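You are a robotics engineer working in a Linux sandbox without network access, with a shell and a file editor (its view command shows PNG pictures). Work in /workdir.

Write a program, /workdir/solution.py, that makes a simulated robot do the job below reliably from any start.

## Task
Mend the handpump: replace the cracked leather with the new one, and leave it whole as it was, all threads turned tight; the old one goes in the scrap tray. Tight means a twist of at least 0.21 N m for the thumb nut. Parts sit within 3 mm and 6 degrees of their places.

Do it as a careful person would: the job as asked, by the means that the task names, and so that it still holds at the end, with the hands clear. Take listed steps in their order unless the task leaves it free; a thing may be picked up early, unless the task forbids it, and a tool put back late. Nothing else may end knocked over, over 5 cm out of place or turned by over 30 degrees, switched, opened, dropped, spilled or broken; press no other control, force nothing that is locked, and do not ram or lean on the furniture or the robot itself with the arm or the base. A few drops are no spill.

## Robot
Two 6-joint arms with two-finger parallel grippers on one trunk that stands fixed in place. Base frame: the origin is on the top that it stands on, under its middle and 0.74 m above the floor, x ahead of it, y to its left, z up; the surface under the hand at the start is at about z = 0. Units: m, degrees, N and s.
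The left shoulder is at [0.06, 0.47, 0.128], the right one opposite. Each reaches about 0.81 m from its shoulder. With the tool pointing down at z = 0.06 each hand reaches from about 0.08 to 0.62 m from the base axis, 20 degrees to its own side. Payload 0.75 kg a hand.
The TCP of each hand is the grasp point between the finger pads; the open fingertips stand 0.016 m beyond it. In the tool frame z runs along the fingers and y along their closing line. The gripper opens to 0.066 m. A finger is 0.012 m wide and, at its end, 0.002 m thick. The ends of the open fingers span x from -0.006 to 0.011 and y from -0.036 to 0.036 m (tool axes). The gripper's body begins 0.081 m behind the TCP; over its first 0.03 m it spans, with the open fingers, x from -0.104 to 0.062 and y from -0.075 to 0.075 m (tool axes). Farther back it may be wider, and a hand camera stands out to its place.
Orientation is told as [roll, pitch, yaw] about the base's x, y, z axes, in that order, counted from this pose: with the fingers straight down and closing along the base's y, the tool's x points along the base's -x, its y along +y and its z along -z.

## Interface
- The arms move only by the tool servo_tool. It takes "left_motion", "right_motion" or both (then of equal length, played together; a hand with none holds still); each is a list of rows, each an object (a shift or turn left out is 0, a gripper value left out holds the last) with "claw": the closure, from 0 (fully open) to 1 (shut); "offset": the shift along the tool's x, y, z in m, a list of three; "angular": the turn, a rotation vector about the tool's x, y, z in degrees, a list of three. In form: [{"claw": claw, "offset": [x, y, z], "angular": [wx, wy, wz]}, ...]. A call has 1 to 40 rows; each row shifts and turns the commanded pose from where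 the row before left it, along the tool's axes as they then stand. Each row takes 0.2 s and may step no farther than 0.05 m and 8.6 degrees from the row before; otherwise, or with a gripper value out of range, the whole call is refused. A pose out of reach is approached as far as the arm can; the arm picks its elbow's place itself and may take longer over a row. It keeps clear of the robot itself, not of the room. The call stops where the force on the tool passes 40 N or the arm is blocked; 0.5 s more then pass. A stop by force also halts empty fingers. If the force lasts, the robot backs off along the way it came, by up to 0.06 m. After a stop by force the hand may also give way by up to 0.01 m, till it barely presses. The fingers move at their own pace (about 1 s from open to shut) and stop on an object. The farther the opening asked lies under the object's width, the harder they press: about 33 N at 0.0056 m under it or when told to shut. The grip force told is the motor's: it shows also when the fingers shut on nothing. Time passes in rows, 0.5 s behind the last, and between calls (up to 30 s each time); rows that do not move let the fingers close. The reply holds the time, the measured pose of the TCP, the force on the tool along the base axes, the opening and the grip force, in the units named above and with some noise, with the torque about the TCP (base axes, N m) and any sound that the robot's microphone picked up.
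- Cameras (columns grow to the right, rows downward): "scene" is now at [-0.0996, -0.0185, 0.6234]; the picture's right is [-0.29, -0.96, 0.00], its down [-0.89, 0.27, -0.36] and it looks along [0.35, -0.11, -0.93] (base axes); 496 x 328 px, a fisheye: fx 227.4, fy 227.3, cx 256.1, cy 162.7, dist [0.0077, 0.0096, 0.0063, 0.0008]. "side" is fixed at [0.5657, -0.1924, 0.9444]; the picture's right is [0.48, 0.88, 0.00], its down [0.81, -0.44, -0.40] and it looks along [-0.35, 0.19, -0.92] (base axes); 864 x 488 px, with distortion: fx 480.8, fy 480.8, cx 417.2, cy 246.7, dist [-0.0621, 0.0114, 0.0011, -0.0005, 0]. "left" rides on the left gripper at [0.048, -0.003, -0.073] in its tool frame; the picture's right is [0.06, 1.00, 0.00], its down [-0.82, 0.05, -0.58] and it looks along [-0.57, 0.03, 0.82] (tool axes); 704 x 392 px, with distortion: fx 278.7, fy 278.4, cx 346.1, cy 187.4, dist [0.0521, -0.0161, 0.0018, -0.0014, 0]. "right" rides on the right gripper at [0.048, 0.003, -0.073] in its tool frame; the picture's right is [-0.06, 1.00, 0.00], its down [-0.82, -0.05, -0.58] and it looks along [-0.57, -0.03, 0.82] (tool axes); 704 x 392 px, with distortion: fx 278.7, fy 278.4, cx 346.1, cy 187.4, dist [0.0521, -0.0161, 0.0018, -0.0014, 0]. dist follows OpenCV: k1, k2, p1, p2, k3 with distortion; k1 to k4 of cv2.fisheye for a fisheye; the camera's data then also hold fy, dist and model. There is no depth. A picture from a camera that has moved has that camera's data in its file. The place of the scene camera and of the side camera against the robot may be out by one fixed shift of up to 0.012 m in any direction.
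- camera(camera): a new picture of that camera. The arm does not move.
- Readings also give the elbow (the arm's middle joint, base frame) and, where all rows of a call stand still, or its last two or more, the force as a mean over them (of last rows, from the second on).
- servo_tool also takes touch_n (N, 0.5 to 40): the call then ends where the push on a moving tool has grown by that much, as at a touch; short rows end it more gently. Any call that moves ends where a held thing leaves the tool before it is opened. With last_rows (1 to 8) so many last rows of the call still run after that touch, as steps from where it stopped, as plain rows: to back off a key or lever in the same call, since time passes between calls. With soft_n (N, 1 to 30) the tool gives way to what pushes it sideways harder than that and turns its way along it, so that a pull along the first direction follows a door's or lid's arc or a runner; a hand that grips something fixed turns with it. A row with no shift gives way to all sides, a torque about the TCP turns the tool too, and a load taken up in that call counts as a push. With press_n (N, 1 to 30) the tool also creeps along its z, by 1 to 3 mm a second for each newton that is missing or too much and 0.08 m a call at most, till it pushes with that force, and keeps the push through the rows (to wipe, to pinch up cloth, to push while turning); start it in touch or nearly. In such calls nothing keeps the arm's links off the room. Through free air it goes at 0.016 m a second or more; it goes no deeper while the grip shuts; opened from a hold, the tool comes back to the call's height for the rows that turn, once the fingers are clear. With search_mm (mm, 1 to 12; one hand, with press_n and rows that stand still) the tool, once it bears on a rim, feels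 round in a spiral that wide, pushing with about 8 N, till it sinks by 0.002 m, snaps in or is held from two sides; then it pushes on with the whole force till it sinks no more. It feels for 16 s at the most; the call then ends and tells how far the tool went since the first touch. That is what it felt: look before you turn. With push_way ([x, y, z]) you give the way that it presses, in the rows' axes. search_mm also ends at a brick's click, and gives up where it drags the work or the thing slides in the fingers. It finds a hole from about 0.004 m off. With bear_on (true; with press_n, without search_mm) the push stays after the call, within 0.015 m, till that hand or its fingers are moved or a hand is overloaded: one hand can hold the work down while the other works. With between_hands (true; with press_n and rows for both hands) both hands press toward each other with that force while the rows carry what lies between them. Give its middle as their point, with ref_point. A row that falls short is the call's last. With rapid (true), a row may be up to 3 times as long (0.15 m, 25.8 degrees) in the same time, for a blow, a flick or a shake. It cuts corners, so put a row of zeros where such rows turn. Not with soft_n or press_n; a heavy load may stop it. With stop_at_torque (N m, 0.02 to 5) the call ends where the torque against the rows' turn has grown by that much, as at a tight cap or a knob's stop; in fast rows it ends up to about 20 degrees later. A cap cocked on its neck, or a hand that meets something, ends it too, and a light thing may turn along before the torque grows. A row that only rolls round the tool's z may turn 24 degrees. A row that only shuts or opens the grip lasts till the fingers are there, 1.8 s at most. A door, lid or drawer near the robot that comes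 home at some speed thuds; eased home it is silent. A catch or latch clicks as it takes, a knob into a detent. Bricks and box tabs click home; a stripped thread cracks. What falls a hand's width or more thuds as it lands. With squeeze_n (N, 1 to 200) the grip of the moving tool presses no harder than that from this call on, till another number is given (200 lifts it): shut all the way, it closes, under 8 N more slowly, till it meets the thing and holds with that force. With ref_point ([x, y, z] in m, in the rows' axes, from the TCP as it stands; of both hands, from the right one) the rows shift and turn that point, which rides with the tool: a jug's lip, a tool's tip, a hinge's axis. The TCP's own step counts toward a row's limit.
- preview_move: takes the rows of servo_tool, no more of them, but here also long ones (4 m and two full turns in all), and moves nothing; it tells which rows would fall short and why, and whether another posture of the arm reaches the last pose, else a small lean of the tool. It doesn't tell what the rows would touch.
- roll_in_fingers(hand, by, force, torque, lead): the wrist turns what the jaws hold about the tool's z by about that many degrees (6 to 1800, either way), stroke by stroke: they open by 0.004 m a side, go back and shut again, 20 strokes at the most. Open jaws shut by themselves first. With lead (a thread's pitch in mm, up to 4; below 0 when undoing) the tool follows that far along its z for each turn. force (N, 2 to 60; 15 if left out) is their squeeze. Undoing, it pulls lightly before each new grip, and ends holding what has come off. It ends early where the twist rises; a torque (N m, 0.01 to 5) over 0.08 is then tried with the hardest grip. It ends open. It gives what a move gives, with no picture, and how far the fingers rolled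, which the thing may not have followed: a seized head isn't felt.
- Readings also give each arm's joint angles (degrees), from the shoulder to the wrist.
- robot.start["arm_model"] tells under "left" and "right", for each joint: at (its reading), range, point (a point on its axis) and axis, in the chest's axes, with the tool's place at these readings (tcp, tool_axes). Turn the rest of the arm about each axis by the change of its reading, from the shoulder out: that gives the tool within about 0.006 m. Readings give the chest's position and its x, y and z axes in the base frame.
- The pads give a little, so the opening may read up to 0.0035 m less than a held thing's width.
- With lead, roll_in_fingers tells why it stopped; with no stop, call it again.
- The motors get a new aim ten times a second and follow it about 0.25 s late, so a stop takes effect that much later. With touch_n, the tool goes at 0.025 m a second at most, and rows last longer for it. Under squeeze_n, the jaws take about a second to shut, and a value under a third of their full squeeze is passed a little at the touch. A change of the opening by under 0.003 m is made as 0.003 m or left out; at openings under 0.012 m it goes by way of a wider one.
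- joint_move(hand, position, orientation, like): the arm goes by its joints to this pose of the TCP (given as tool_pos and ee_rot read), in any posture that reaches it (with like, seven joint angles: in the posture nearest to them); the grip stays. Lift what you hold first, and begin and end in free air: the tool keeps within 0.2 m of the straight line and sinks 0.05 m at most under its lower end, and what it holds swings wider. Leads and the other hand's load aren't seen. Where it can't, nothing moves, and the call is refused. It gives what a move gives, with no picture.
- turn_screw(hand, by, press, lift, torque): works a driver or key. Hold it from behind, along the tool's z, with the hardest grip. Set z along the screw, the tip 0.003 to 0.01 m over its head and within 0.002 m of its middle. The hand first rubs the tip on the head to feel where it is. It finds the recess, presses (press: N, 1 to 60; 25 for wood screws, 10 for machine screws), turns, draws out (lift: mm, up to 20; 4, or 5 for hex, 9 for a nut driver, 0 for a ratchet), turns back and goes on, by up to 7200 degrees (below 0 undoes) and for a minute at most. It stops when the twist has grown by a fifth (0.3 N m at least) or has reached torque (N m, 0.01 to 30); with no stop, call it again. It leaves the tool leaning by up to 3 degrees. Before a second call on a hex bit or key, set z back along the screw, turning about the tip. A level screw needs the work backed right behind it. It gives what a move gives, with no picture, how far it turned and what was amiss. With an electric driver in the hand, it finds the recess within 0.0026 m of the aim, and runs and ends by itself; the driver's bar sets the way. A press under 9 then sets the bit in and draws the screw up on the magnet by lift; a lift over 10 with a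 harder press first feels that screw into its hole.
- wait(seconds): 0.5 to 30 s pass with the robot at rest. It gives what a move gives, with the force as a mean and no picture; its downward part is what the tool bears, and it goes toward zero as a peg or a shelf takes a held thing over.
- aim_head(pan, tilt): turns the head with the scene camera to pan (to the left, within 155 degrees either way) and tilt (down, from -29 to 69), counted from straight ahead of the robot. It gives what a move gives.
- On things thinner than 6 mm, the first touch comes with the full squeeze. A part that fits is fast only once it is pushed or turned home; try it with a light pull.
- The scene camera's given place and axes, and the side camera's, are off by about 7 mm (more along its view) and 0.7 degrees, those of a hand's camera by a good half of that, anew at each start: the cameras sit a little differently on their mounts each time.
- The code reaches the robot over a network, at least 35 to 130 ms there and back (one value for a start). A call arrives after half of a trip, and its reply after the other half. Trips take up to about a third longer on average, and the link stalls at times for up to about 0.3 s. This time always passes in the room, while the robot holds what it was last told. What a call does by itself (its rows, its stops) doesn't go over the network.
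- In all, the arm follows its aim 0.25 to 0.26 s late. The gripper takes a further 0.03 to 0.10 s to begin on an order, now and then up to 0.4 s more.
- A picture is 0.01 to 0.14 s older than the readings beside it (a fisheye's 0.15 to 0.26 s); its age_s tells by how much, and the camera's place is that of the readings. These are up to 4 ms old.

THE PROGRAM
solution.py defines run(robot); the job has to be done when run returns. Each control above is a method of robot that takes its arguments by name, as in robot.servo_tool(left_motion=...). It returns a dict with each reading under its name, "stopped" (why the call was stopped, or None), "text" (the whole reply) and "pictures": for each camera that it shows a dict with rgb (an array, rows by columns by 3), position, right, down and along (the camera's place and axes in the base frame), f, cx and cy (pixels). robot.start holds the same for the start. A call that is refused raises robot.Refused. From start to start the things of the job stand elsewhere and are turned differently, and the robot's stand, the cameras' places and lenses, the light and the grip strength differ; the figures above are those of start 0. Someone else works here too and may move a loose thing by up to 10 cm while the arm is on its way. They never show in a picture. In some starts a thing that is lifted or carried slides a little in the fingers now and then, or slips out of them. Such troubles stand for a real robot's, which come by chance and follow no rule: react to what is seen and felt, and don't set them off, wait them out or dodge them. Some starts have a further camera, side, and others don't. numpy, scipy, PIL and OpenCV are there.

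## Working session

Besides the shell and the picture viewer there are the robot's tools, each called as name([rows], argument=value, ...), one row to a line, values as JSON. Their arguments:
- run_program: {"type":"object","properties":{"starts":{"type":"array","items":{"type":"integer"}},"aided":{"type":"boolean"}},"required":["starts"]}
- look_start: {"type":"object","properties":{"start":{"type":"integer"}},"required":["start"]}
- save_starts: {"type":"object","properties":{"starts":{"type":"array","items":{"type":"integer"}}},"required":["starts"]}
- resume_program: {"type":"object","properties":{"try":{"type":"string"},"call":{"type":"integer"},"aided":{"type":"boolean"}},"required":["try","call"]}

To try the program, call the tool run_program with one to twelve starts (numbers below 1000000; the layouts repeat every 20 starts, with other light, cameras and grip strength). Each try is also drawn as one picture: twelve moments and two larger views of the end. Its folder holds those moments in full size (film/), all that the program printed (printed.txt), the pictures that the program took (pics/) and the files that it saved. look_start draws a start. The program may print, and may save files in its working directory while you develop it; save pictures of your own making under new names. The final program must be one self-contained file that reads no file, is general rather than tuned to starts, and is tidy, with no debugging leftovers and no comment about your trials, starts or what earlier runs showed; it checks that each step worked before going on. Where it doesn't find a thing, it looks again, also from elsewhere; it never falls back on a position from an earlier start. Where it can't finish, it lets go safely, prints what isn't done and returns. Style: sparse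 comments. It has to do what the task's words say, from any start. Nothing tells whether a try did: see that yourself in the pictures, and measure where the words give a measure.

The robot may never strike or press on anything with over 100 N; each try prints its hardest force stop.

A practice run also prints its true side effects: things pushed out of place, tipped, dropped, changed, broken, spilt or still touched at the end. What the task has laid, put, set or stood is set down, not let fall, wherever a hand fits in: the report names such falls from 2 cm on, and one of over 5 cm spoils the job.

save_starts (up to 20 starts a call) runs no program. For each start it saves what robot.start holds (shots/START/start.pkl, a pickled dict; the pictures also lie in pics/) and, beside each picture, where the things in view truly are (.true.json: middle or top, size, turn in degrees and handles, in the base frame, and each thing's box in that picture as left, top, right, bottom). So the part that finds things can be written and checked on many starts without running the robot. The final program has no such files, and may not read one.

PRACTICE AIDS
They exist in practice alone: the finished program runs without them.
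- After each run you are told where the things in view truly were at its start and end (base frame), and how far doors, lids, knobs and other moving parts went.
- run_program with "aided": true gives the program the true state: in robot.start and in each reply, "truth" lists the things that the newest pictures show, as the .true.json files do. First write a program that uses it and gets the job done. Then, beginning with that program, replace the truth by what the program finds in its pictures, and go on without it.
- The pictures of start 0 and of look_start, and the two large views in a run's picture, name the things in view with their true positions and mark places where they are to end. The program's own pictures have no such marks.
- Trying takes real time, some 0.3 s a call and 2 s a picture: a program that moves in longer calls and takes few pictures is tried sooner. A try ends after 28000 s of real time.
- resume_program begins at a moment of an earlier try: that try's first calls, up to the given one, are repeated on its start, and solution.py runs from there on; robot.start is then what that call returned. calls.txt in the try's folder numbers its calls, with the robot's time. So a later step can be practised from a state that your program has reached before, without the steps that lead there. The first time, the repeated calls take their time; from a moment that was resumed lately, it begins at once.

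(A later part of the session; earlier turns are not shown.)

```bash
cd /workdir && cat src/e_space.py src/f_bench.py
```

```text
# ---------------------------------------------------------------- things, and the room between them

Grip = collections.namedtuple('Grip', 'height pad width opening squeeze')
SWEEP = np.array([9.0, 9.0, 7.0, 4.0, 4.0, 2.0])  # mm at the hand's farthest corner for each degree
FAR, BEST = 0.05, 21.0


class Thing:
    """`frame` is the thing's pose on the table or in its holder's tool; `seated` says that it sits on the pump.

    A grip names the height at which it is held, the point of the pads that goes there, its width there,
    and the opening and squeeze to use. `tilts` are the ways it may come to lie.
    """

    def __init__(self, name, solids, grip=None, tilts=(0,), round=True, weight=0.0):
        self.name, self.grip, self.tilts, self.round, self.weight = name, grip, tilts, round, weight
        self.frame, self.holder, self.seated, self.lost, self.misses = pose(), None, False, True, 0
        self.shape(solids)

    def shape(self, solids):
        self.solids, self.points = solids, skin(solids)
        self.radius = float(np.linalg.norm(self.points[:, :2], axis=1).max())

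    @property
    def pose(self):
        return self.holder.tool() @ self.frame if self.holder else self.frame

    def resting(self):
        return upright(self.frame) if tilt(self.frame) < 5 and self.frame[2, 2] > 0 else self.frame

    def spins(self):
        return headings(0, 360, 15) if self.round else [pose()]

    def stances(self):
        """The poses in which it may lie on the table."""
        stances = []
        for angle in self.tilts:
            tipped = pose(turn=rot(angle * Y))
            points = apply(tipped, self.points)
            tipped = shifted(tipped, [-points[:, 0].mean() * (angle != 0), 0, -points[:, 2].min()])
            stances += [turn @ tipped for turn in (headings(0, 360, 15) if angle or not self.round else [pose()])]
        return stances


class Hull:
    """Six-sided solids, for telling how near points come to them."""

    def __init__(self, solids):
        self.normals, self.offsets = np.vstack([s.normals for s in solids]), np.hstack([s.offsets for s in solids])
        self.corners = corners(solids)
        self.middle, self.half = (self.corners.max(0) + self.corners.min(0)) / 2, np.ptp(self.corners, axis=0) / 2 + FAR

    def distance(self, frame, points):
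        local = (points - frame[:3, 3]) @ frame[:3, :3]
        local = local[(np.abs(local - self.middle) < self.half).all(1)]
        if not len(local):
            return FAR
        return min(FAR, (self.normals @ local.T - self.offsets[:, None]).reshape(-1, 6, len(local)).max(1).min())

    def lowest(self, frame):
        return (self.corners @ frame[2, :3]).min() + frame[2, 3]

    def from_wall(self, frame):
        return WALL_X - (self.corners @ frame[0, :3]).max() - frame[0, 3]


def bounds(solid):
    (x0, y0, z0), (x1, y1, z1) = corners([solid]).min(0), corners([solid]).max(0)
    return Solid(box(x0, x1, y0, y1), z0, z1, 'finger')


class Space:
    """The room that an arm, with its fingers so far open and with what it holds, has among some points."""

    def __init__(self, arm, points, opening, held=None, margin=1.0):
        self.arm, self.points, self.margin = arm, points, margin
        self.fingers, self.hand, self.forearm = Hull(finger_shape(opening)), Hull(HAND), Hull(FOREARM)
        self.load = held and Hull(moved([bounds(solid) for solid in held.solids], held.frame))

    def clearance(self, joints, table=True):
        frames = self.arm.frames(joints)
        low = [self.fingers] + [self.load] * bool(self.load)
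        return min(self.forearm.distance(frames[2], self.points), self.hand.lowest(frames[6]), self.hand.from_wall(frames[6]),
                   *(hull.distance(frames[6], self.points) for hull in low + [self.hand]),
                   *(hull.lowest(frames[6]) for hull in low if table))

    def rate(self, tool, rise):
        """How well the arm can work at a pose and straight over it, up to BEST."""
        path = []
        for height in (rise, 0, 0.008, (0.008 + rise) / 2):
            path.append(self.arm.joints_for(shifted(tool, height * Z), path[0] if path else NEUTRAL))
            if path[-1] is None or self.arm.chain.room(path[-1]) < 8 * self.margin:
                return -np.inf
        close = self.clearance(path[1], False)
        if close < 0.001 * self.margin:
            return -np.inf
        clear = min(self.clearance(path[k], False) for k in (0, 2, 3))
        room = min(map(self.arm.chain.room, path[:2]))
        return 0.3 * min(room, 30) + 400 * min(clear, 0.02) + 500 * min(close, 0.008) if clear > 0.004 * self.margin else -np.inf

    def leg(self, start, end, least):
        """The cost of going straight in the joints, and the least clearance on the way."""
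        length = norm((end - start) * SWEEP)
        clear = []
        for share in np.linspace(0, 1, int(length / 14) + 2):
            clear.append(self.clearance(start + share * (end - start)))
            if clear[-1] < least:
                return np.inf, 0.0
        return 20 + length * np.mean(1 + np.maximum((0.04 - np.array(clear)) / 0.008, 0) ** 2), min(clear)

    def route(self, goal):
        """Legs (joints at the end, least clearance) from where the arm is to the goal's joints."""
        arm = self.arm
        nodes = [arm.joints, goal]
        for joints in nodes + [(arm.joints + goal) / 2]:
            frames = arm.frames(joints)
            inward = unit((frames[0] - frames[6])[:3, 3] * [1, 1, 0])
            ways = itertools.product((Z, -frames[6][:3, 2], Z + inward, 0.3 * Z + X, 0.3 * Z - X), (0.04, 0.09, 0.16))
            for via in [*(arm.joints_for(shifted(frames[6], far * unit(way)), joints) for way, far in ways),
                        *(joints - SHOULDER * lift for lift in (4, 9, 16))]:
                if via is not None and arm.chain.room(via) > 5 and self.clearance(via) > 0.012 \
                        and min(norm((via - node) * SWEEP) for node in nodes) > 25:
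                    nodes.append(via)
        ends = min(self.clearance(nodes[0]), self.clearance(goal))
        nodes, least, known = np.array(nodes), min(0.008, ends - 0.002), {}
        costs = 40 + 1.6 * np.linalg.norm((nodes[:, None] - nodes) * SWEEP, axis=-1)
        while True:
            total, before = dijkstra(costs, indices=1, return_predecessors=True)
            if not np.isfinite(total[0]):
                raise Trouble(f'the {arm.hand} arm finds no clear way')
            path = [0]
            while path[-1] != 1:
                path.append(before[path[-1]])
            legs = list(zip(path, path[1:]))
            if all(leg in known for leg in legs):
                return [(nodes[b], known[a, b]) for a, b in legs]
            a, b = next(leg for leg in legs if leg not in known)
            costs[a, b], known[a, b] = self.leg(nodes[a], nodes[b], least)
            costs[b, a], known[b, a] = costs[a, b], known[a, b]


# ---------------------------------------------------------------- looking and getting about

HEAD_VIEWS = (-12, 62), (15, 66), (-35, 55)


class Bench:
    def __init__(self, robot):
        self.rig = Rig(robot)
        self.arms, self.overview = self.rig.arms, None
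        flat = Grip(0.0025, (0.0037, 0, 0.013), 0.044, 0.054, 20)
        knurled = Grip(0.008, (0, 0, 0.013), 0.0296, 0.046, 200)
        self.base = Thing('pump', BASE, round=False)
        self.barrel = Thing('barrel', barrel_shape(0), Grip(HANDLE_HEIGHT, (0.002, 0, 0.0073), 0.018, 0.04, 200), round=False, weight=3.0)
        self.nuts = [Thing(f'{side} thumb nut', NUT, knurled, (0, 90)) for side in HANDS]
        self.weight = Thing('weight', WEIGHT, Grip(0.0155, (0.003, 0, 0.012), 0.018, 0.036, 200), (0, 112))
        self.cracked = Thing('cracked leather', leather_shape('cracked'), flat)
        self.leather = Thing('new leather', leather_shape('leather'), flat)
        self.pegs = Thing('peg board', PEG_BOARD, round=False)
        self.tray = Thing('scrap tray', TRAY, round=False)
        self.tray.points = skin(TRAY[1:])
        self.leaflet = Thing('leaflet', LEAFLET, round=False)
        self.seats = {self.base: pose(), self.barrel: pose(BARREL_FOOT * Z), self.cracked: pose(SEAT_TOP * Z),
                      self.weight: pose((SEAT_TOP + LEATHER_HEIGHT) * Z),
                      **{nut: pose((*at, FLANGE_TOP)) for nut, at in zip(self.nuts, STUDS)}}
        for thing, seat in self.seats.items():
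            thing.frame, thing.seated, thing.lost = seat, True, False
        self.seats[self.leather] = self.seats[self.cracked]
        self.things = [*self.seats, self.pegs, self.tray, self.leaflet]
        self.trunk, self.on_peg, self.stroke = skin(TRUNK), True, 0.0

    def standing(self, *but):
        return [thing for thing in self.things if not (thing.lost or thing.holder or thing in but)]

    def obstacles(self, *but):
        return np.vstack([apply(self.rig.base(), self.trunk)] + [apply(thing.frame, thing.points) for thing in self.standing(*but)])

    def bodies(self, camera, arm, *but):
        """What else there is before a camera: the things, the robot, and the fingers of the arm that bears it."""
        bodies = [(thing.solids, inv(camera) @ thing.frame) for thing in self.standing(*but)]
        if arm is None:
            return bodies + [(TRUNK, inv(camera) @ self.rig.base())]
        if arm.held and arm.held not in but:
            bodies.append((arm.held.solids, inv(arm.mount()) @ arm.held.frame))
        return bodies + [(finger_shape(arm.opening), inv(arm.mount()))]

    def fit(self, picture, camera, arm, thing, frame, cover):
        """Fits a thing near a pose, which for a held thing is in the tool's frame."""
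        others, outer = self.bodies(camera, arm, thing), inv(arm.mount() if thing.holder else camera)
        return Fit(picture, thing.solids, frame, cover, lambda at: outer @ at, lambda at: others)

    def refit(self, picture, arm, thing):
        """Corrects a thing's pose from a hand's picture. Tells whether it shows there."""
        if thing.holder:
            covers = spread((1.5, 0.7, 1.5), (1.5, 3, 1.5)), spread((4, 1, 4), (5, 15, 6))
        elif thing.seated:
            covers = spread((0.8, 0.8, 2), (0.7, 0.7, 1)), spread((2, 2, 5), (2, 2, 2))
        else:
            covers = spread((3, 3, 2), (0.7, 0.7, 2)), spread((10, 10, 3), (1, 1, 8))
        guesses = [(thing.frame if thing.holder else thing.resting(), cover) for cover in covers]
        if thing is self.barrel and thing.holder:
            guesses += [(thing.frame @ pose((self.stroke - stroke) * Z), covers[1]) for stroke in np.linspace(0, STROKE, 5)]
        fits = []
        for frame, cover in guesses:
            fits.append(self.fit(picture, arm.camera(), arm, thing, frame, cover))
            if fits[-1].support > 0.7 and fits[-1].surprise < 3:
                break
        best = max(fits, key=lambda fit: fit.support - 0.01 * fit.surprise)
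        if best.support < 0.3 or best.count < 12:
            return False
        thing.frame = best.frame
        if thing is self.barrel and thing.holder:
            self.set_stroke(apply(inv(thing.frame), thing.grip.pad)[2] - HANDLE_HEIGHT)
        return True

    def set_stroke(self, stroke):
        """Notes how far the plunger is drawn out of the barrel."""
        self.stroke = min(stroke, STROKE) if stroke > 0.004 else 0.0
        self.barrel.shape(barrel_shape(self.stroke))
        self.barrel.grip = self.barrel.grip._replace(height=HANDLE_HEIGHT + self.stroke)

    def look(self, arm, *things):
        return self.study(arm.picture(), arm, *things)

    def study(self, picture, arm, *things):
        """Corrects the arm by the pump in its picture, then these things. Tells whether they all showed.

        With no things named, it tells whether the pump showed.
        """
        shown = {arm.held: self.refit(picture, arm, arm.held)} if arm.held else {}
        fixed = [thing for thing in self.standing(*things) if thing.seated]
        solids = [solid for thing in fixed for solid in moved(thing.solids, thing.frame)]
        pump = self.rig.learn(arm.camera,
                              lambda frame, cover: Fit(picture, solids, frame, cover, inv, lambda at: self.bodies(at, arm, *fixed)),
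                              lambda fit: fit.support > 0.45 and fit.count > 30 and fit.surprise < 7)
        return all([shown[thing] if thing in shown else self.refit(picture, arm, thing) for thing in things]) if things else pump

    def travel(self, arm, goal):
        """Goes through free air to these joint readings, with the other arm out of the way."""
        for other in self.arms:
            if other is not arm:
                self.park(other)
        if goal is None:
            raise Trouble(f'the {arm.hand} arm does not reach far enough')
        self.drive(arm, goal)

    def drive(self, arm, goal):
        space = Space(arm, self.obstacles(), arm.opening, arm.held)
        anchored = False
        for end, clear in space.route(goal):
            if not anchored and space.clearance(arm.joints) > 0.015:
                arm.anchor()
                anchored = True
            way, pace = end - arm.joints, np.clip(800 * clear, 10, 30)
            count = int(max(norm(way * SWEEP) / pace, np.abs(way).sum() / 6)) + 1
            arm.follow([arm.joints + way * (k + 1) / count for k in range(count)])

    def park(self, arm):
        if np.abs(arm.joints - arm.home).max() > 5:
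            self.drive(arm, arm.home)

    def vantages(self, arm, target, distance):
        """Joint readings from which the hand's camera sees a point, each from another side, the best first."""
        space, mount, options = Space(arm, self.obstacles(), arm.opening, arm.held), arm.mount(), []
        sight = apply(mount, distance * unit(Z - 0.3 * Y + 0.65 * X * bool(arm.held)))
        for yaw, lean in itertools.product(range(0, 360, 20), (0, -10, 10, -20, 20, -35)):
            joints = arm.joints_for(pose(target, spin('z', yaw) @ spin('y', lean) @ DOWN) @ pose(-sight))
            if joints is not None and arm.chain.room(joints) > 10 and space.clearance(joints) > 0.035:
                options.append((abs(lean) + 0.1 * abs(joints[5] - arm.joints[5]), yaw, joints))
        taken = []
        for _, yaw, joints in sorted(options, key=lambda option: option[0]):
            if all(abs(wrap(yaw - other)) > 50 for other in taken):
                taken.append(yaw)
                yield joints

    def nearest_arm(self, place):
        return min(self.arms, key=lambda arm: norm(apply(self.rig.base(), arm.chain.shoulder) - place))

    def head_picture(self, view):
        for arm in self.arms:
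            self.park(arm)
        self.rig.call('aim_head', pan=view[0], tilt=view[1])
        self.rig.call('wait', seconds=0.6)
        return self.rig.picture('scene')

    def table_view(self, picture, known):
        base = self.rig.base()
        return TopView(picture, base @ picture.told, apply(base, 0.35 * X), 0.6, 0.006, known)

    def sightings(self, picture, thing, masked=True):
        """Likely poses of a thing in a picture from the head."""
        camera = self.rig.base() @ picture.told
        known = self.bodies(camera, None, thing)
        found = self.table_view(picture, known if masked else known[-1:]).find(thing.solids, thing.stances())
        return [self.fit(picture, camera, None, thing, frame, spread((6, 6, 1), (0.3, 0.3, 5))).frame
                for score, frame in found if score > 0.62 and apply(inv(self.rig.base()), frame[:3, 3])[0] > 0.02]

    def survey(self):
        """Finds the pump and the other things from the head, and sets each arm's errors by its own pictures."""
        self.rig.call('wait', seconds=1)
        for arm in self.arms:
            arm.anchor()
            arm.open(FULL_OPENING)
            self.sight_fingers(arm)
            arm.move(arm.frames(arm.home)[6], 0.025)
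            self.sight_fingers(arm)
        parts = self.standing()
        whole = Thing('pump', [solid for thing in parts for solid in moved(thing.solids, thing.frame)], round=False)
        for thing in parts:
            thing.lost = True
        for view in HEAD_VIEWS:
            picture = self.head_picture(view)
            found = self.sightings(picture, whole)
            if found:
                break
        else:
            raise Trouble('the pump was not found')
        self.rig.state[:3] = *found[0][:2, 3], heading(found[0][:, 0])
        for thing in parts:
            thing.lost = False
        for thing in (self.leaflet, self.tray, self.pegs):
            for frame in self.sightings(picture, thing, thing is not self.leaflet)[:1]:
                thing.frame, thing.lost = frame, False
        self.overview = self.table_view(picture, self.bodies(self.rig.base() @ picture.told, None))
        for arm in self.arms[::-1]:
            self.sight_pump(arm)

    def sight_fingers(self, arm):
        picture = arm.picture()
        self.rig.learn(arm.mount, lambda frame, cover: Fit(picture, finger_shape(arm.opening), frame, cover, inv, lambda at: []),
                       lambda fit: fit.support > 0.5)

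    def sight_pump(self, arm):
        views = 0
        for distance in (0.29, 0.26, 0.33):
            for joints in itertools.islice(self.vantages(arm, 0.09 * Z, distance), 3):
                self.travel(arm, joints)
                views += self.look(arm)
                if views == 2:
                    return
        raise Trouble(f'the pump does not show from the {arm.hand} hand')

    def sight_barrel(self):
        """Measures how the barrel sits within the play that the studs leave it, so that it can steer the hands again."""
        barrel, arm = self.barrel, self.nearest_arm(0 * Z)
        cover, views = spread((1.2, 1.2, 0.05), (0.05, 0.05, 1.5)), 0
        barrel.frame = pose((*barrel.frame[:2, 3], BARREL_FOOT), upright(barrel.frame))
        for joints in itertools.chain(*(self.vantages(arm, 0.09 * Z, distance) for distance in (0.27, 0.31))):
            self.travel(arm, joints)
            picture, flat = arm.picture(), barrel.frame
            if self.study(picture, arm, barrel):
                if barrel.frame[2, 3] > BARREL_FOOT + 0.002:
                    raise Trouble('the barrel is not down on its foot')
                fit = self.fit(picture, arm.camera(), arm, barrel, flat, cover)
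                barrel.frame, cover, views = fit.frame, fit.cover + spread((0.2, 0.2, 0.01), 0.01), views + 1
                if views == 2:
                    return
        if not views:
            barrel.lost = True
            raise Trouble('the barrel is not seen on the pump')

    def scan(self, thing, place, views):
        """Searches from a hand: where the thing was, then on the table round a place."""
        arm = self.nearest_arm(place)
        for joints in itertools.islice(self.vantages(arm, place, 0.25 + thing.radius), views):
            self.travel(arm, joints)
            picture = arm.picture()
            self.study(picture, arm)
            camera = arm.camera()
            view = TopView(picture, camera, place, 0.18, 0.003, self.bodies(camera, arm, thing))
            guesses = [frame for score, frame in view.find(thing.solids, thing.stances()) if score > 0.55]
            fits = [self.fit(picture, camera, arm, thing, frame, spread((4, 4, 2), (1.5, 1.5, 8))) for frame in [thing.resting()] + guesses]
            best = max(fits, key=lambda fit: fit.support * (fit.count > 12))
            if best.support > (0.38 if best is fits[0] else 0.5) and best.count > 12:
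                self.found(thing, best.frame)
                return True
        return False

    def found(self, thing, frame):
        seat = self.seats.get(thing)
        thing.frame, thing.lost = frame, False
        thing.seated = seat is not None and norm(gap(frame, seat) / [0.004, 0.004, 0.012, 6, 6, np.inf]) < 1

    def seek(self, thing):
        """Finds a thing anew: from over its last place, then from the head, then from other sides."""
        if thing is self.leather and self.on_peg:
            self.seek(self.pegs)
            thing.frame = self.pegs.frame @ pose(PEG_SHOULDER * Z)
            thing.lost = not self.look(self.nearest_arm(thing.frame[:3, 3]), thing)
            self.on_peg = not thing.lost
            if self.on_peg:
                return
        thing.lost, last = True, thing.frame[:3, 3].copy()
        if self.scan(thing, last, 1):
            return
        for view in HEAD_VIEWS:
            if any(self.scan(thing, frame[:3, 3], 2) for frame in self.sightings(self.head_picture(view), thing)):
                return
        if not self.scan(thing, last * [1, 1, 0], 6):
            raise Trouble(f'the {thing.name} was not found')
```

```bash
cd /workdir && cat src/g_job.py
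```

```text
# ---------------------------------------------------------------- the job

ASIDE = 'aside'
SNUG, TIGHT = 0.24, 0.31


class Job(Bench):
    def places(self, thing, goal):
        """Poses where a thing may be put for this goal, each with a cost, the cheapest first."""
        if goal is self.tray:
            return [(0, pose(self.tray.frame[:3, 3] + TRAY_FLOOR * Z))]
        if goal is not ASIDE:
            return [(0, goal)]
        base, view = self.rig.base(), self.overview
        spots = apply(base, [(x, y, 0) for x in np.arange(0.1, 0.52, 0.02) for y in np.arange(-0.36, 0.42, 0.02)])
        bare = cKDTree(view.grid[view.layer(TABLE, 0) < 0.3]).query(spots)[0] > thing.radius + 0.04
        points = self.obstacles(thing)
        low, high = (cKDTree(points[points[:, 2] > height, :2]).query(spots[:, :2])[0] for height in (-1, 0.1))
        wide = thing is self.barrel
        spots = spots[bare & (low > thing.radius + (0.07 if wide else 0.045)) & (high > (0.17 if wide else 0.11))]
        costs = 20 * np.linalg.norm(spots - thing.pose[:3, 3], axis=1)
        turns = headings(0, 360, 30) if wide else [pose()]
        return [(costs[k] + 0.01 * norm(rotvec(turn)), shifted(turn, spots[k])) for k in np.argsort(costs) for turn in turns]

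    def hover(self, thing, place, points):
        """How far over a place a thing is well clear of what sticks up there."""
        under = points[np.linalg.norm(points[:, :2] - place[:2, 3], axis=1) < min(thing.radius, 0.028), 2]
        return max(under.max(initial=0) - place[2, 3] + 0.013, 0.035)

    def grips(self, thing):
        """The tool's poses in the thing's frame that may hold it, each with a cost."""
        grip = thing.grip
        rolls, sides = ((0,), (0,)) if thing.round else (range(-20, 21, 10), (0, 180))
        for lean, roll, side in itertools.product(range(-50, 51, 5) if thing.round else range(-30, 31, 10), rolls, sides):
            turn = spin('z', side) @ rot(roll * X) @ spin('y', lean) @ DOWN
            yield 0.2 * np.hypot(lean, 1.3 * roll), pose(grip.height * Z, turn) @ pose(-np.array(grip.pad))

    def grasp(self, thing, grip):
        """The tool's pose for a grip, with the fingertips kept off the table."""
        tool = thing.frame @ grip
        tips = Hull(finger_shape(thing.grip.opening)).lowest(tool)
        return shifted(tool, max(thing.frame[2, 3] + 0.0008 - tips, 0) * Z) if thing.frame[2, 3] < 0.008 else tool

    def best_place(self, space, thing, grip, places, least=-np.inf):
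        """The score and pose of the best place for a thing held by this grip, if it beats the least."""
        best = least, None
        for cost, place in places:
            if BEST - cost <= best[0] + 0.5:
                break
            rise = self.hover(thing, place, space.points)
            for turn in thing.spins():
                score = space.rate(place @ turn @ grip, rise) - cost
                if score > best[0]:
                    best = score, place @ turn
                if best[0] > BEST - cost - 0.5:
                    break
        return best

    def plan(self, thing, goal):
        """The arm and the grip that serve best both where the thing lies and where it is to go."""
        points, places, options = self.obstacles(thing), self.places(thing, goal), []
        rise, start = self.hover(thing, thing.frame, points), thing.frame
        if thing.round and tilt(start) > 8:
            level_line = unit(np.cross(Z, start[:3, 2]))
            start = start @ pose(turn=spin('z', heading(start[:3, :3].T @ level_line) - 90))
        for arm in self.arms:
            space = Space(arm, points, thing.grip.opening)
            for cost, grip in self.grips(thing):
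                rated = []
                for turn in thing.spins():
                    tool = start @ turn @ grip
                    if tilt(tool) < 52 and tool[2, 2] < 0 and (abs(tool[2, 1]) < 0.1 or not thing.round):
                        rated.append((space.rate(self.grasp(thing, inv(thing.frame) @ tool), rise), tool))
                if rated:
                    score, tool = max(rated, key=lambda option: option[0])
                    options.append((score - cost, space, inv(thing.frame) @ tool))
        best = -np.inf, None
        for score, space, grip in sorted(options, key=lambda option: -option[0]):
            if score + BEST <= best[0] + 0.5 or score == -np.inf:
                break
            end, place = self.best_place(space, thing, grip, places, best[0] - score)
            if place is not None:
                best = score + end, (space.arm, grip)
        if not best[1]:
            raise Trouble(f'no hand can bring the {thing.name} there')
        return best[1]

    def see(self, arm, thing):
        """Makes sure of a thing by sight. The cracked leather is too dark for that against the iron and the fingers."""
        faint = thing is self.cracked and (thing.seated or thing.holder)
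        if not (self.look(arm, thing) or faint or self.look(arm, thing)):
            thing.lost = not thing.holder
            raise Trouble(f'the {thing.name} is not seen where it should be')

    def take(self, arm, thing, grip):
        rise, planned = self.hover(thing, thing.frame, self.obstacles(thing)), thing.frame
        arm.open(thing.grip.opening)
        self.travel(arm, arm.joints_for(shifted(self.grasp(thing, grip), rise * Z)))
        for height in (rise, 0.016, 0.003):
            arm.settle(shifted(self.grasp(thing, grip), height * Z), *((3, 4, 2) if height == rise else (1, 2, 1.2)))
            self.see(arm, thing)
            if norm(gap(thing.frame, planned)[:3]) > 0.012:
                raise Trouble(f'the {thing.name} has moved')
        arm.settle(self.grasp(thing, grip), 0.8, 1.0, 1.0)
        arm.open(0, thing.grip.squeeze)
        if not -0.005 < arm.opening - thing.grip.width < 0.003:
            arm.open(thing.grip.opening)
            raise Trouble(f'the grip on the {thing.name} failed')
        start = thing.frame
        arm.hold(thing)
        self.on_peg &= thing is not self.leather
        while thing.pose[2, 3] < start[2, 3] + rise - 0.004:
            if arm.push(shifted(arm.tool(), (start[2, 3] + rise - thing.pose[2, 3]) * Z), 0.005, 16) > 0.004:
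                arm.push(start @ inv(thing.frame))
                self.release(arm, rise)
                raise Trouble(f'the {thing.name} does not come off')
            self.see(arm, thing)

    def release(self, arm, rise):
        arm.relax()
        thing = arm.let_go()
        self.found(thing, upright(thing.frame))
        arm.open(thing.grip.opening)
        arm.rise(0.018)
        thing.lost = not (self.look(arm, thing) or self.look(arm, thing))
        arm.rise(rise - 0.018)

    def over(self, thing, place, height):
        """The tool's pose that holds a thing so high over its place."""
        return shifted(pose(place[:3, 3], upright(thing.pose)) if thing.round else place, height * Z) @ inv(thing.frame)

    def thread(self, arm, thing, place, entry):
        """Lines the held thing up just over the pin or studs until a picture confirms it, and dips it onto them."""
        point = apply(thing.frame, FLANGE_HEIGHT * Z * (thing is self.barrel))
        arm.settle(self.over(thing, place, entry + 0.007), 1, 2, point=point)
        self.see(arm, thing)
        for attempt in range(6):
            arm.settle(arm.raised(self.over(thing, place, entry), 0.003), 0.45, 1.5, 0.7, point)
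            self.see(arm, thing)
            height = np.clip(thing.pose[2, 3] - place[2, 3] - entry, 0, 0.006)
            miss = gap(arm.raised(self.over(thing, place, entry), height) @ pose(point), arm.tool() @ pose(point))
            if norm(miss[:2]) + 0.0007 * abs(miss[5]) * (not thing.round) < 0.0006 + 0.0001 * attempt + 0.0005 * (not thing.round):
                break
        arm.dip(self.over(thing, place, entry - 0.003)[2, 3])
        if thing.pose[2, 3] > place[2, 3] + entry - 0.002:
            arm.feel_in()

    def put(self, arm, thing, goal, entry=0.0):
        """Sets the held thing down. From `entry` over its place on, it has to slide over a pin or the studs."""
        space = Space(arm, self.obstacles(), thing.grip.opening, margin=0.3)
        _, place = self.best_place(space, thing, inv(thing.frame), self.places(thing, goal))
        if place is None:
            raise Trouble(f'the {arm.hand} hand cannot bring the {thing.name} there')
        rise = self.hover(thing, place, space.points)
        if goal is self.tray:
            self.travel(arm, arm.joints_for(shifted(place, 0.09 * Z) @ inv(thing.frame)))
            self.see(arm, goal)
            place = pose(self.places(thing, goal)[0][1][:3, 3], place)
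        self.travel(arm, arm.joints_for(shifted(place, rise * Z) @ inv(thing.frame)))
        self.see(arm, thing)
        arm.settle(self.over(thing, place, rise if entry else 0.012), 2)
        self.see(arm, thing)
        if entry:
            self.thread(arm, thing, place, entry)
        beyond = 0.004 if entry else 0.008
        if arm.push(self.over(thing, place, -beyond)) > beyond + (0.003 if entry else 0.008):
            arm.move(self.over(thing, place, rise), 0.005, free=False)
            raise Trouble(f'the {thing.name} does not go down into its place')
        if thing is self.barrel and (entry or self.stroke):
            standing, home = thing.pose, shifted(arm.tool(), -(self.stroke + 0.005) * Z)
            self.set_stroke(arm.push(home, 0.003 if self.stroke else 0.0015, 22) - 0.005)
            thing.frame = inv(arm.tool()) @ standing
        if entry:
            thing.frame = inv(arm.tool()) @ pose(place[:3, 3], thing.pose)
        self.release(arm, rise)
        if goal is self.tray:
            goal.lost = thing.lost = True

    def arrived(self, thing, goal):
        if thing.holder or thing.lost:
            return False
        if goal is ASIDE:
            return not thing.seated
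        if goal is self.tray:
            return (np.abs(apply(inv(goal.frame), thing.frame[:3, 3])) < [0.04, 0.03, 0.015]).all()
        return thing.seated and thing.frame[2, 3] < goal[2, 3] + 0.0025

    def carry(self, thing, goal, entry=0.0):
        """Brings a thing to its goal from wherever it is. After some misses it is set down and taken anew."""
        for _ in range(3):
            for item in (goal, thing):
                if isinstance(item, Thing) and item.lost:
                    self.seek(item)
            if self.arrived(thing, goal):
                thing.misses = 0
                return
            if thing.holder and thing.misses % 3 == 2 and goal is not ASIDE:
                self.put(thing.holder, thing, ASIDE)
                continue
            if not thing.holder:
                arm, grip = self.plan(thing, goal)
                self.take(arm, thing, grip)
            try:
                self.put(thing.holder, thing, goal, entry)
            except Trouble:
                thing.misses += 1
                raise
        raise Trouble(f'the {thing.name} does not stay in its place')

    def astride(self, arm, nut, height, twist):
        """The lean and the joint readings of the most upright pose that reaches over a nut's stud."""
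        point = np.r_[nut.frame[:2, 3], nut.frame[2, 3] + nut.grip.height + height]
        outward = unit((point - arm.frames(arm.joints)[0][:3, 3]) * [1, 1, 0])
        for lean in range(30):
            joints = arm.joints_for(pose(point, rot(lean * np.cross(outward, Z)) @ DOWN) @ pose(-np.array(nut.grip.pad)))
            if joints is not None and arm.chain.room(np.r_[joints[:5], 0]) > 11:
                return lean, np.r_[joints[:5], twist]
        return np.inf, None

    def centre(self, arm, nut, height, *margins):
        joints = self.astride(arm, nut, height, arm.joints[5])[1]
        if joints is None:
            raise Trouble(f'the {arm.hand} arm does not reach the {nut.name}')
        arm.settle(arm.frames(joints)[6], *margins)

    def straddle(self, nut):
        """Brings the hand that reaches it best over a nut on its stud. Tells the arm, and how far its wrist may turn either way."""
        arm = min(self.arms, key=lambda arm: (self.astride(arm, nut, 0, 0)[0], arm is not self.nearest_arm(nut.frame[:3, 3])))
        arm.open(nut.grip.opening)
        self.travel(arm, self.astride(arm, nut, 0.036, np.clip(arm.joints[5], -110, 110))[1])
        self.see(arm, nut)
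        self.centre(arm, nut, 0.012, 1.5, 2, 1.5)
        self.centre(arm, nut, 0, 1.5, 2, 1.5)
        return arm, 165 if arm.joints[4] < 92 else 122

    def wind_back(self, arm, nut, angle):
        """Opens the fingers round a nut and turns the wrist back. Tells how high the nut stands over the flange."""
        arm.open(nut.grip.opening)
        self.centre(arm, nut, 0, 2.5, 2, 2)
        if arm.twist(angle, stop_at_torque=0.3):
            arm.relax()
            raise Trouble(f'the {arm.hand} hand met something at the {nut.name}')
        self.centre(arm, nut, 0, 1.2)
        self.see(arm, nut)
        self.centre(arm, nut, 0, 0.7)
        return nut.frame[2, 3] - FLANGE_TOP

    def clasp(self, arm, nut):
        """Shuts the fingers on a nut, and again if that draws the hand off its height."""
        for _ in range(4):
            arm.open(0)
            if abs(apply(arm.tool(), nut.grip.pad)[2] - nut.frame[2, 3] - nut.grip.height) < 0.003:
                return
            arm.open(nut.grip.opening)
            self.centre(arm, nut, 0, 0.7)
        raise Trouble(f'the grip on the {nut.name} failed')

    def turn(self, arm, nut, angle, pace, **options):
        """Turns the gripped nut until the wrist stands at an angle. Tells what stopped it, if anything."""
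        stop = arm.twist(angle, pace, **options)
        if stop:
            arm.relax()
        if arm.opening < 0.8 * nut.grip.width or norm((apply(arm.tool(), nut.grip.pad) - nut.frame[:3, 3])[:2]) > 0.005:
            arm.open(FULL_OPENING)
            raise Trouble(f'the fingers lost the {nut.name}')
        return stop

    def leave(self, arm, nut):
        arm.open(nut.grip.opening)
        self.centre(arm, nut, 0.01, 2.5, 3, 2)
        arm.twist(np.clip(arm.aim[5] * arm.chain.sense, -110, 110))
        self.centre(arm, nut, 0.03, 3, 4, 2)

    def undo(self, nut):
        """Turns a nut back until it rises no more."""
        (arm, end), heights = self.straddle(nut), [-1.0, -1.0]
        while heights[-1] < THREAD - 0.002 or heights[-1] - heights[-2] > 0.35 * PITCH * end / 180:
            if len(heights) > 20:
                raise Trouble(f'the {nut.name} does not come undone')
            heights.append(self.wind_back(arm, nut, end))
            self.clasp(arm, nut)
            self.turn(arm, nut, end - 30, 10)
            self.turn(arm, nut, -end, 20)
        self.leave(arm, nut)

    def run_down(self, nut):
        """Starts a nut on its thread and turns it down to just over the flange, which one nut alone would tip."""
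        arm, end = self.straddle(nut)
        for _ in range(20):
            height = self.wind_back(arm, nut, -end)
            left = (height - 0.0008) / PITCH * 360
            if left > 30:
                self.clasp(arm, nut)
                if height > THREAD - 0.0015:
                    arm.push(shifted(arm.tool(), -0.001 * Z), 0.001, 5)
                stop = self.turn(arm, nut, min(left - end, end), 20 if height > 0.003 else 10, stop_at_torque=0.15)
            if left < 2 * end or (stop and height < 0.003):
                return self.leave(arm, nut)
        raise Trouble(f'the {nut.name} does not go down its thread')

    def tighten(self, nut, ease=0):
        """Turns a nut on in small steps until it is tight, then back by `ease`. Tells how far it had to go."""
        arm, end = self.straddle(nut)
        for stroke in range(6):
            if self.wind_back(arm, nut, -end) > 0.003:
                raise Trouble(f'the {nut.name} stands too high')
            self.clasp(arm, nut)
            angle, twist, snug = -end, 0.0, 0
            while angle < end:
                angle += 2 if twist > 0.1 or angle < 6 - end else 7
                self.turn(arm, nut, angle, 4, rest=3)
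                twist = (twist + arm.torque) / 2
                snug = snug + 1 if twist > SNUG else 0
                if twist > (SNUG if ease else TIGHT) or snug > 6:
                    arm.twist(angle - 1.5)
                    if ease:
                        self.wind_back(arm, nut, ease)
                        self.clasp(arm, nut)
                        self.turn(arm, nut, 0, 10)
                    self.leave(arm, nut)
                    return angle + end + 2 * end * stroke
        raise Trouble(f'the {nut.name} does not get tight')

    def tighten_evenly(self):
        """Tightens the nuts in turn until one is found to be tight already.

        The first nut tips the barrel against the other, so it is eased again to let the barrel sit flat.
        """
        self.tighten(self.nuts[1], 75)
        for visit, nut in enumerate(self.nuts * 3):
            if self.tighten(nut) < 25 and visit > 1:
                return
        raise Trouble('the thumb nuts do not stay tight')

    def remove(self, nut):
        if nut.lost:
            self.seek(nut)
        if nut.seated:
            self.undo(nut)
        self.carry(nut, ASIDE)

    def restore(self, nut):
        self.carry(nut, shifted(self.seats[nut], THREAD * Z), STUD_TOP - FLANGE_TOP - THREAD)
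        self.run_down(nut)

    def restore_barrel(self):
        self.carry(self.barrel, self.seats[self.barrel], STUD_TOP - BARREL_FOOT - FLANGE_HEIGHT)
        self.sight_barrel()

    def back_off(self):
        for arm in self.arms:
            if Space(arm, self.obstacles(), arm.opening, arm.held).clearance(arm.joints) < 0.012:
                arm.rise(0.03)

    def persist(self, step, *arguments):
        for _ in range(6):
            try:
                return step(*arguments)
            except Trouble as trouble:
                print('Trying again:', trouble)
            with contextlib.suppress(Trouble):
                self.back_off()
        return step(*arguments)

    def steps(self):
        seats = self.seats
        return [('find the new leather', self.seek, self.leather),
                ('find the scrap tray', self.seek, self.tray),
                *((f'take off the {nut.name}', self.remove, nut) for nut in self.nuts),
                ('lift off the barrel', self.carry, self.barrel, ASIDE),
                ('take off the weight', self.carry, self.weight, ASIDE),
                ('lay the cracked leather in the tray', self.carry, self.cracked, self.tray),
                ('fit the new leather', self.carry, self.leather, seats[self.leather], PIN_TOP - SEAT_TOP),
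                ('put the weight back', self.carry, self.weight, seats[self.weight], PIN_TOP - SEAT_TOP - LEATHER_HEIGHT),
                ('put the barrel back', self.restore_barrel),
                *((f'screw on the {nut.name}', self.restore, nut) for nut in self.nuts),
                ('tighten the thumb nuts', self.tighten_evenly)]

    def give_up(self):
        """Sets down what a hand holds and takes the hands away, as far as that can be done."""
        for arm in self.arms:
            with contextlib.suppress(Trouble):
                self.back_off()
                if arm.held:
                    self.persist(lambda: arm.held and self.put(arm, arm.held, ASIDE))
            with contextlib.suppress(Trouble):
                self.park(arm)


def run(robot):
    job = Job(robot)
    steps = job.steps()
    try:
        job.survey()
        while steps:
            job.persist(*steps[0][1:])
            steps.pop(0)
        for arm in job.arms:
            job.persist(job.park, arm)
        print('The pump is mended.')
    except Trouble as trouble:
        print(f'Stopped: {trouble}. Not done:', '; '.join(step[0] for step in steps) or 'take the hands away')
        job.give_up()
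```

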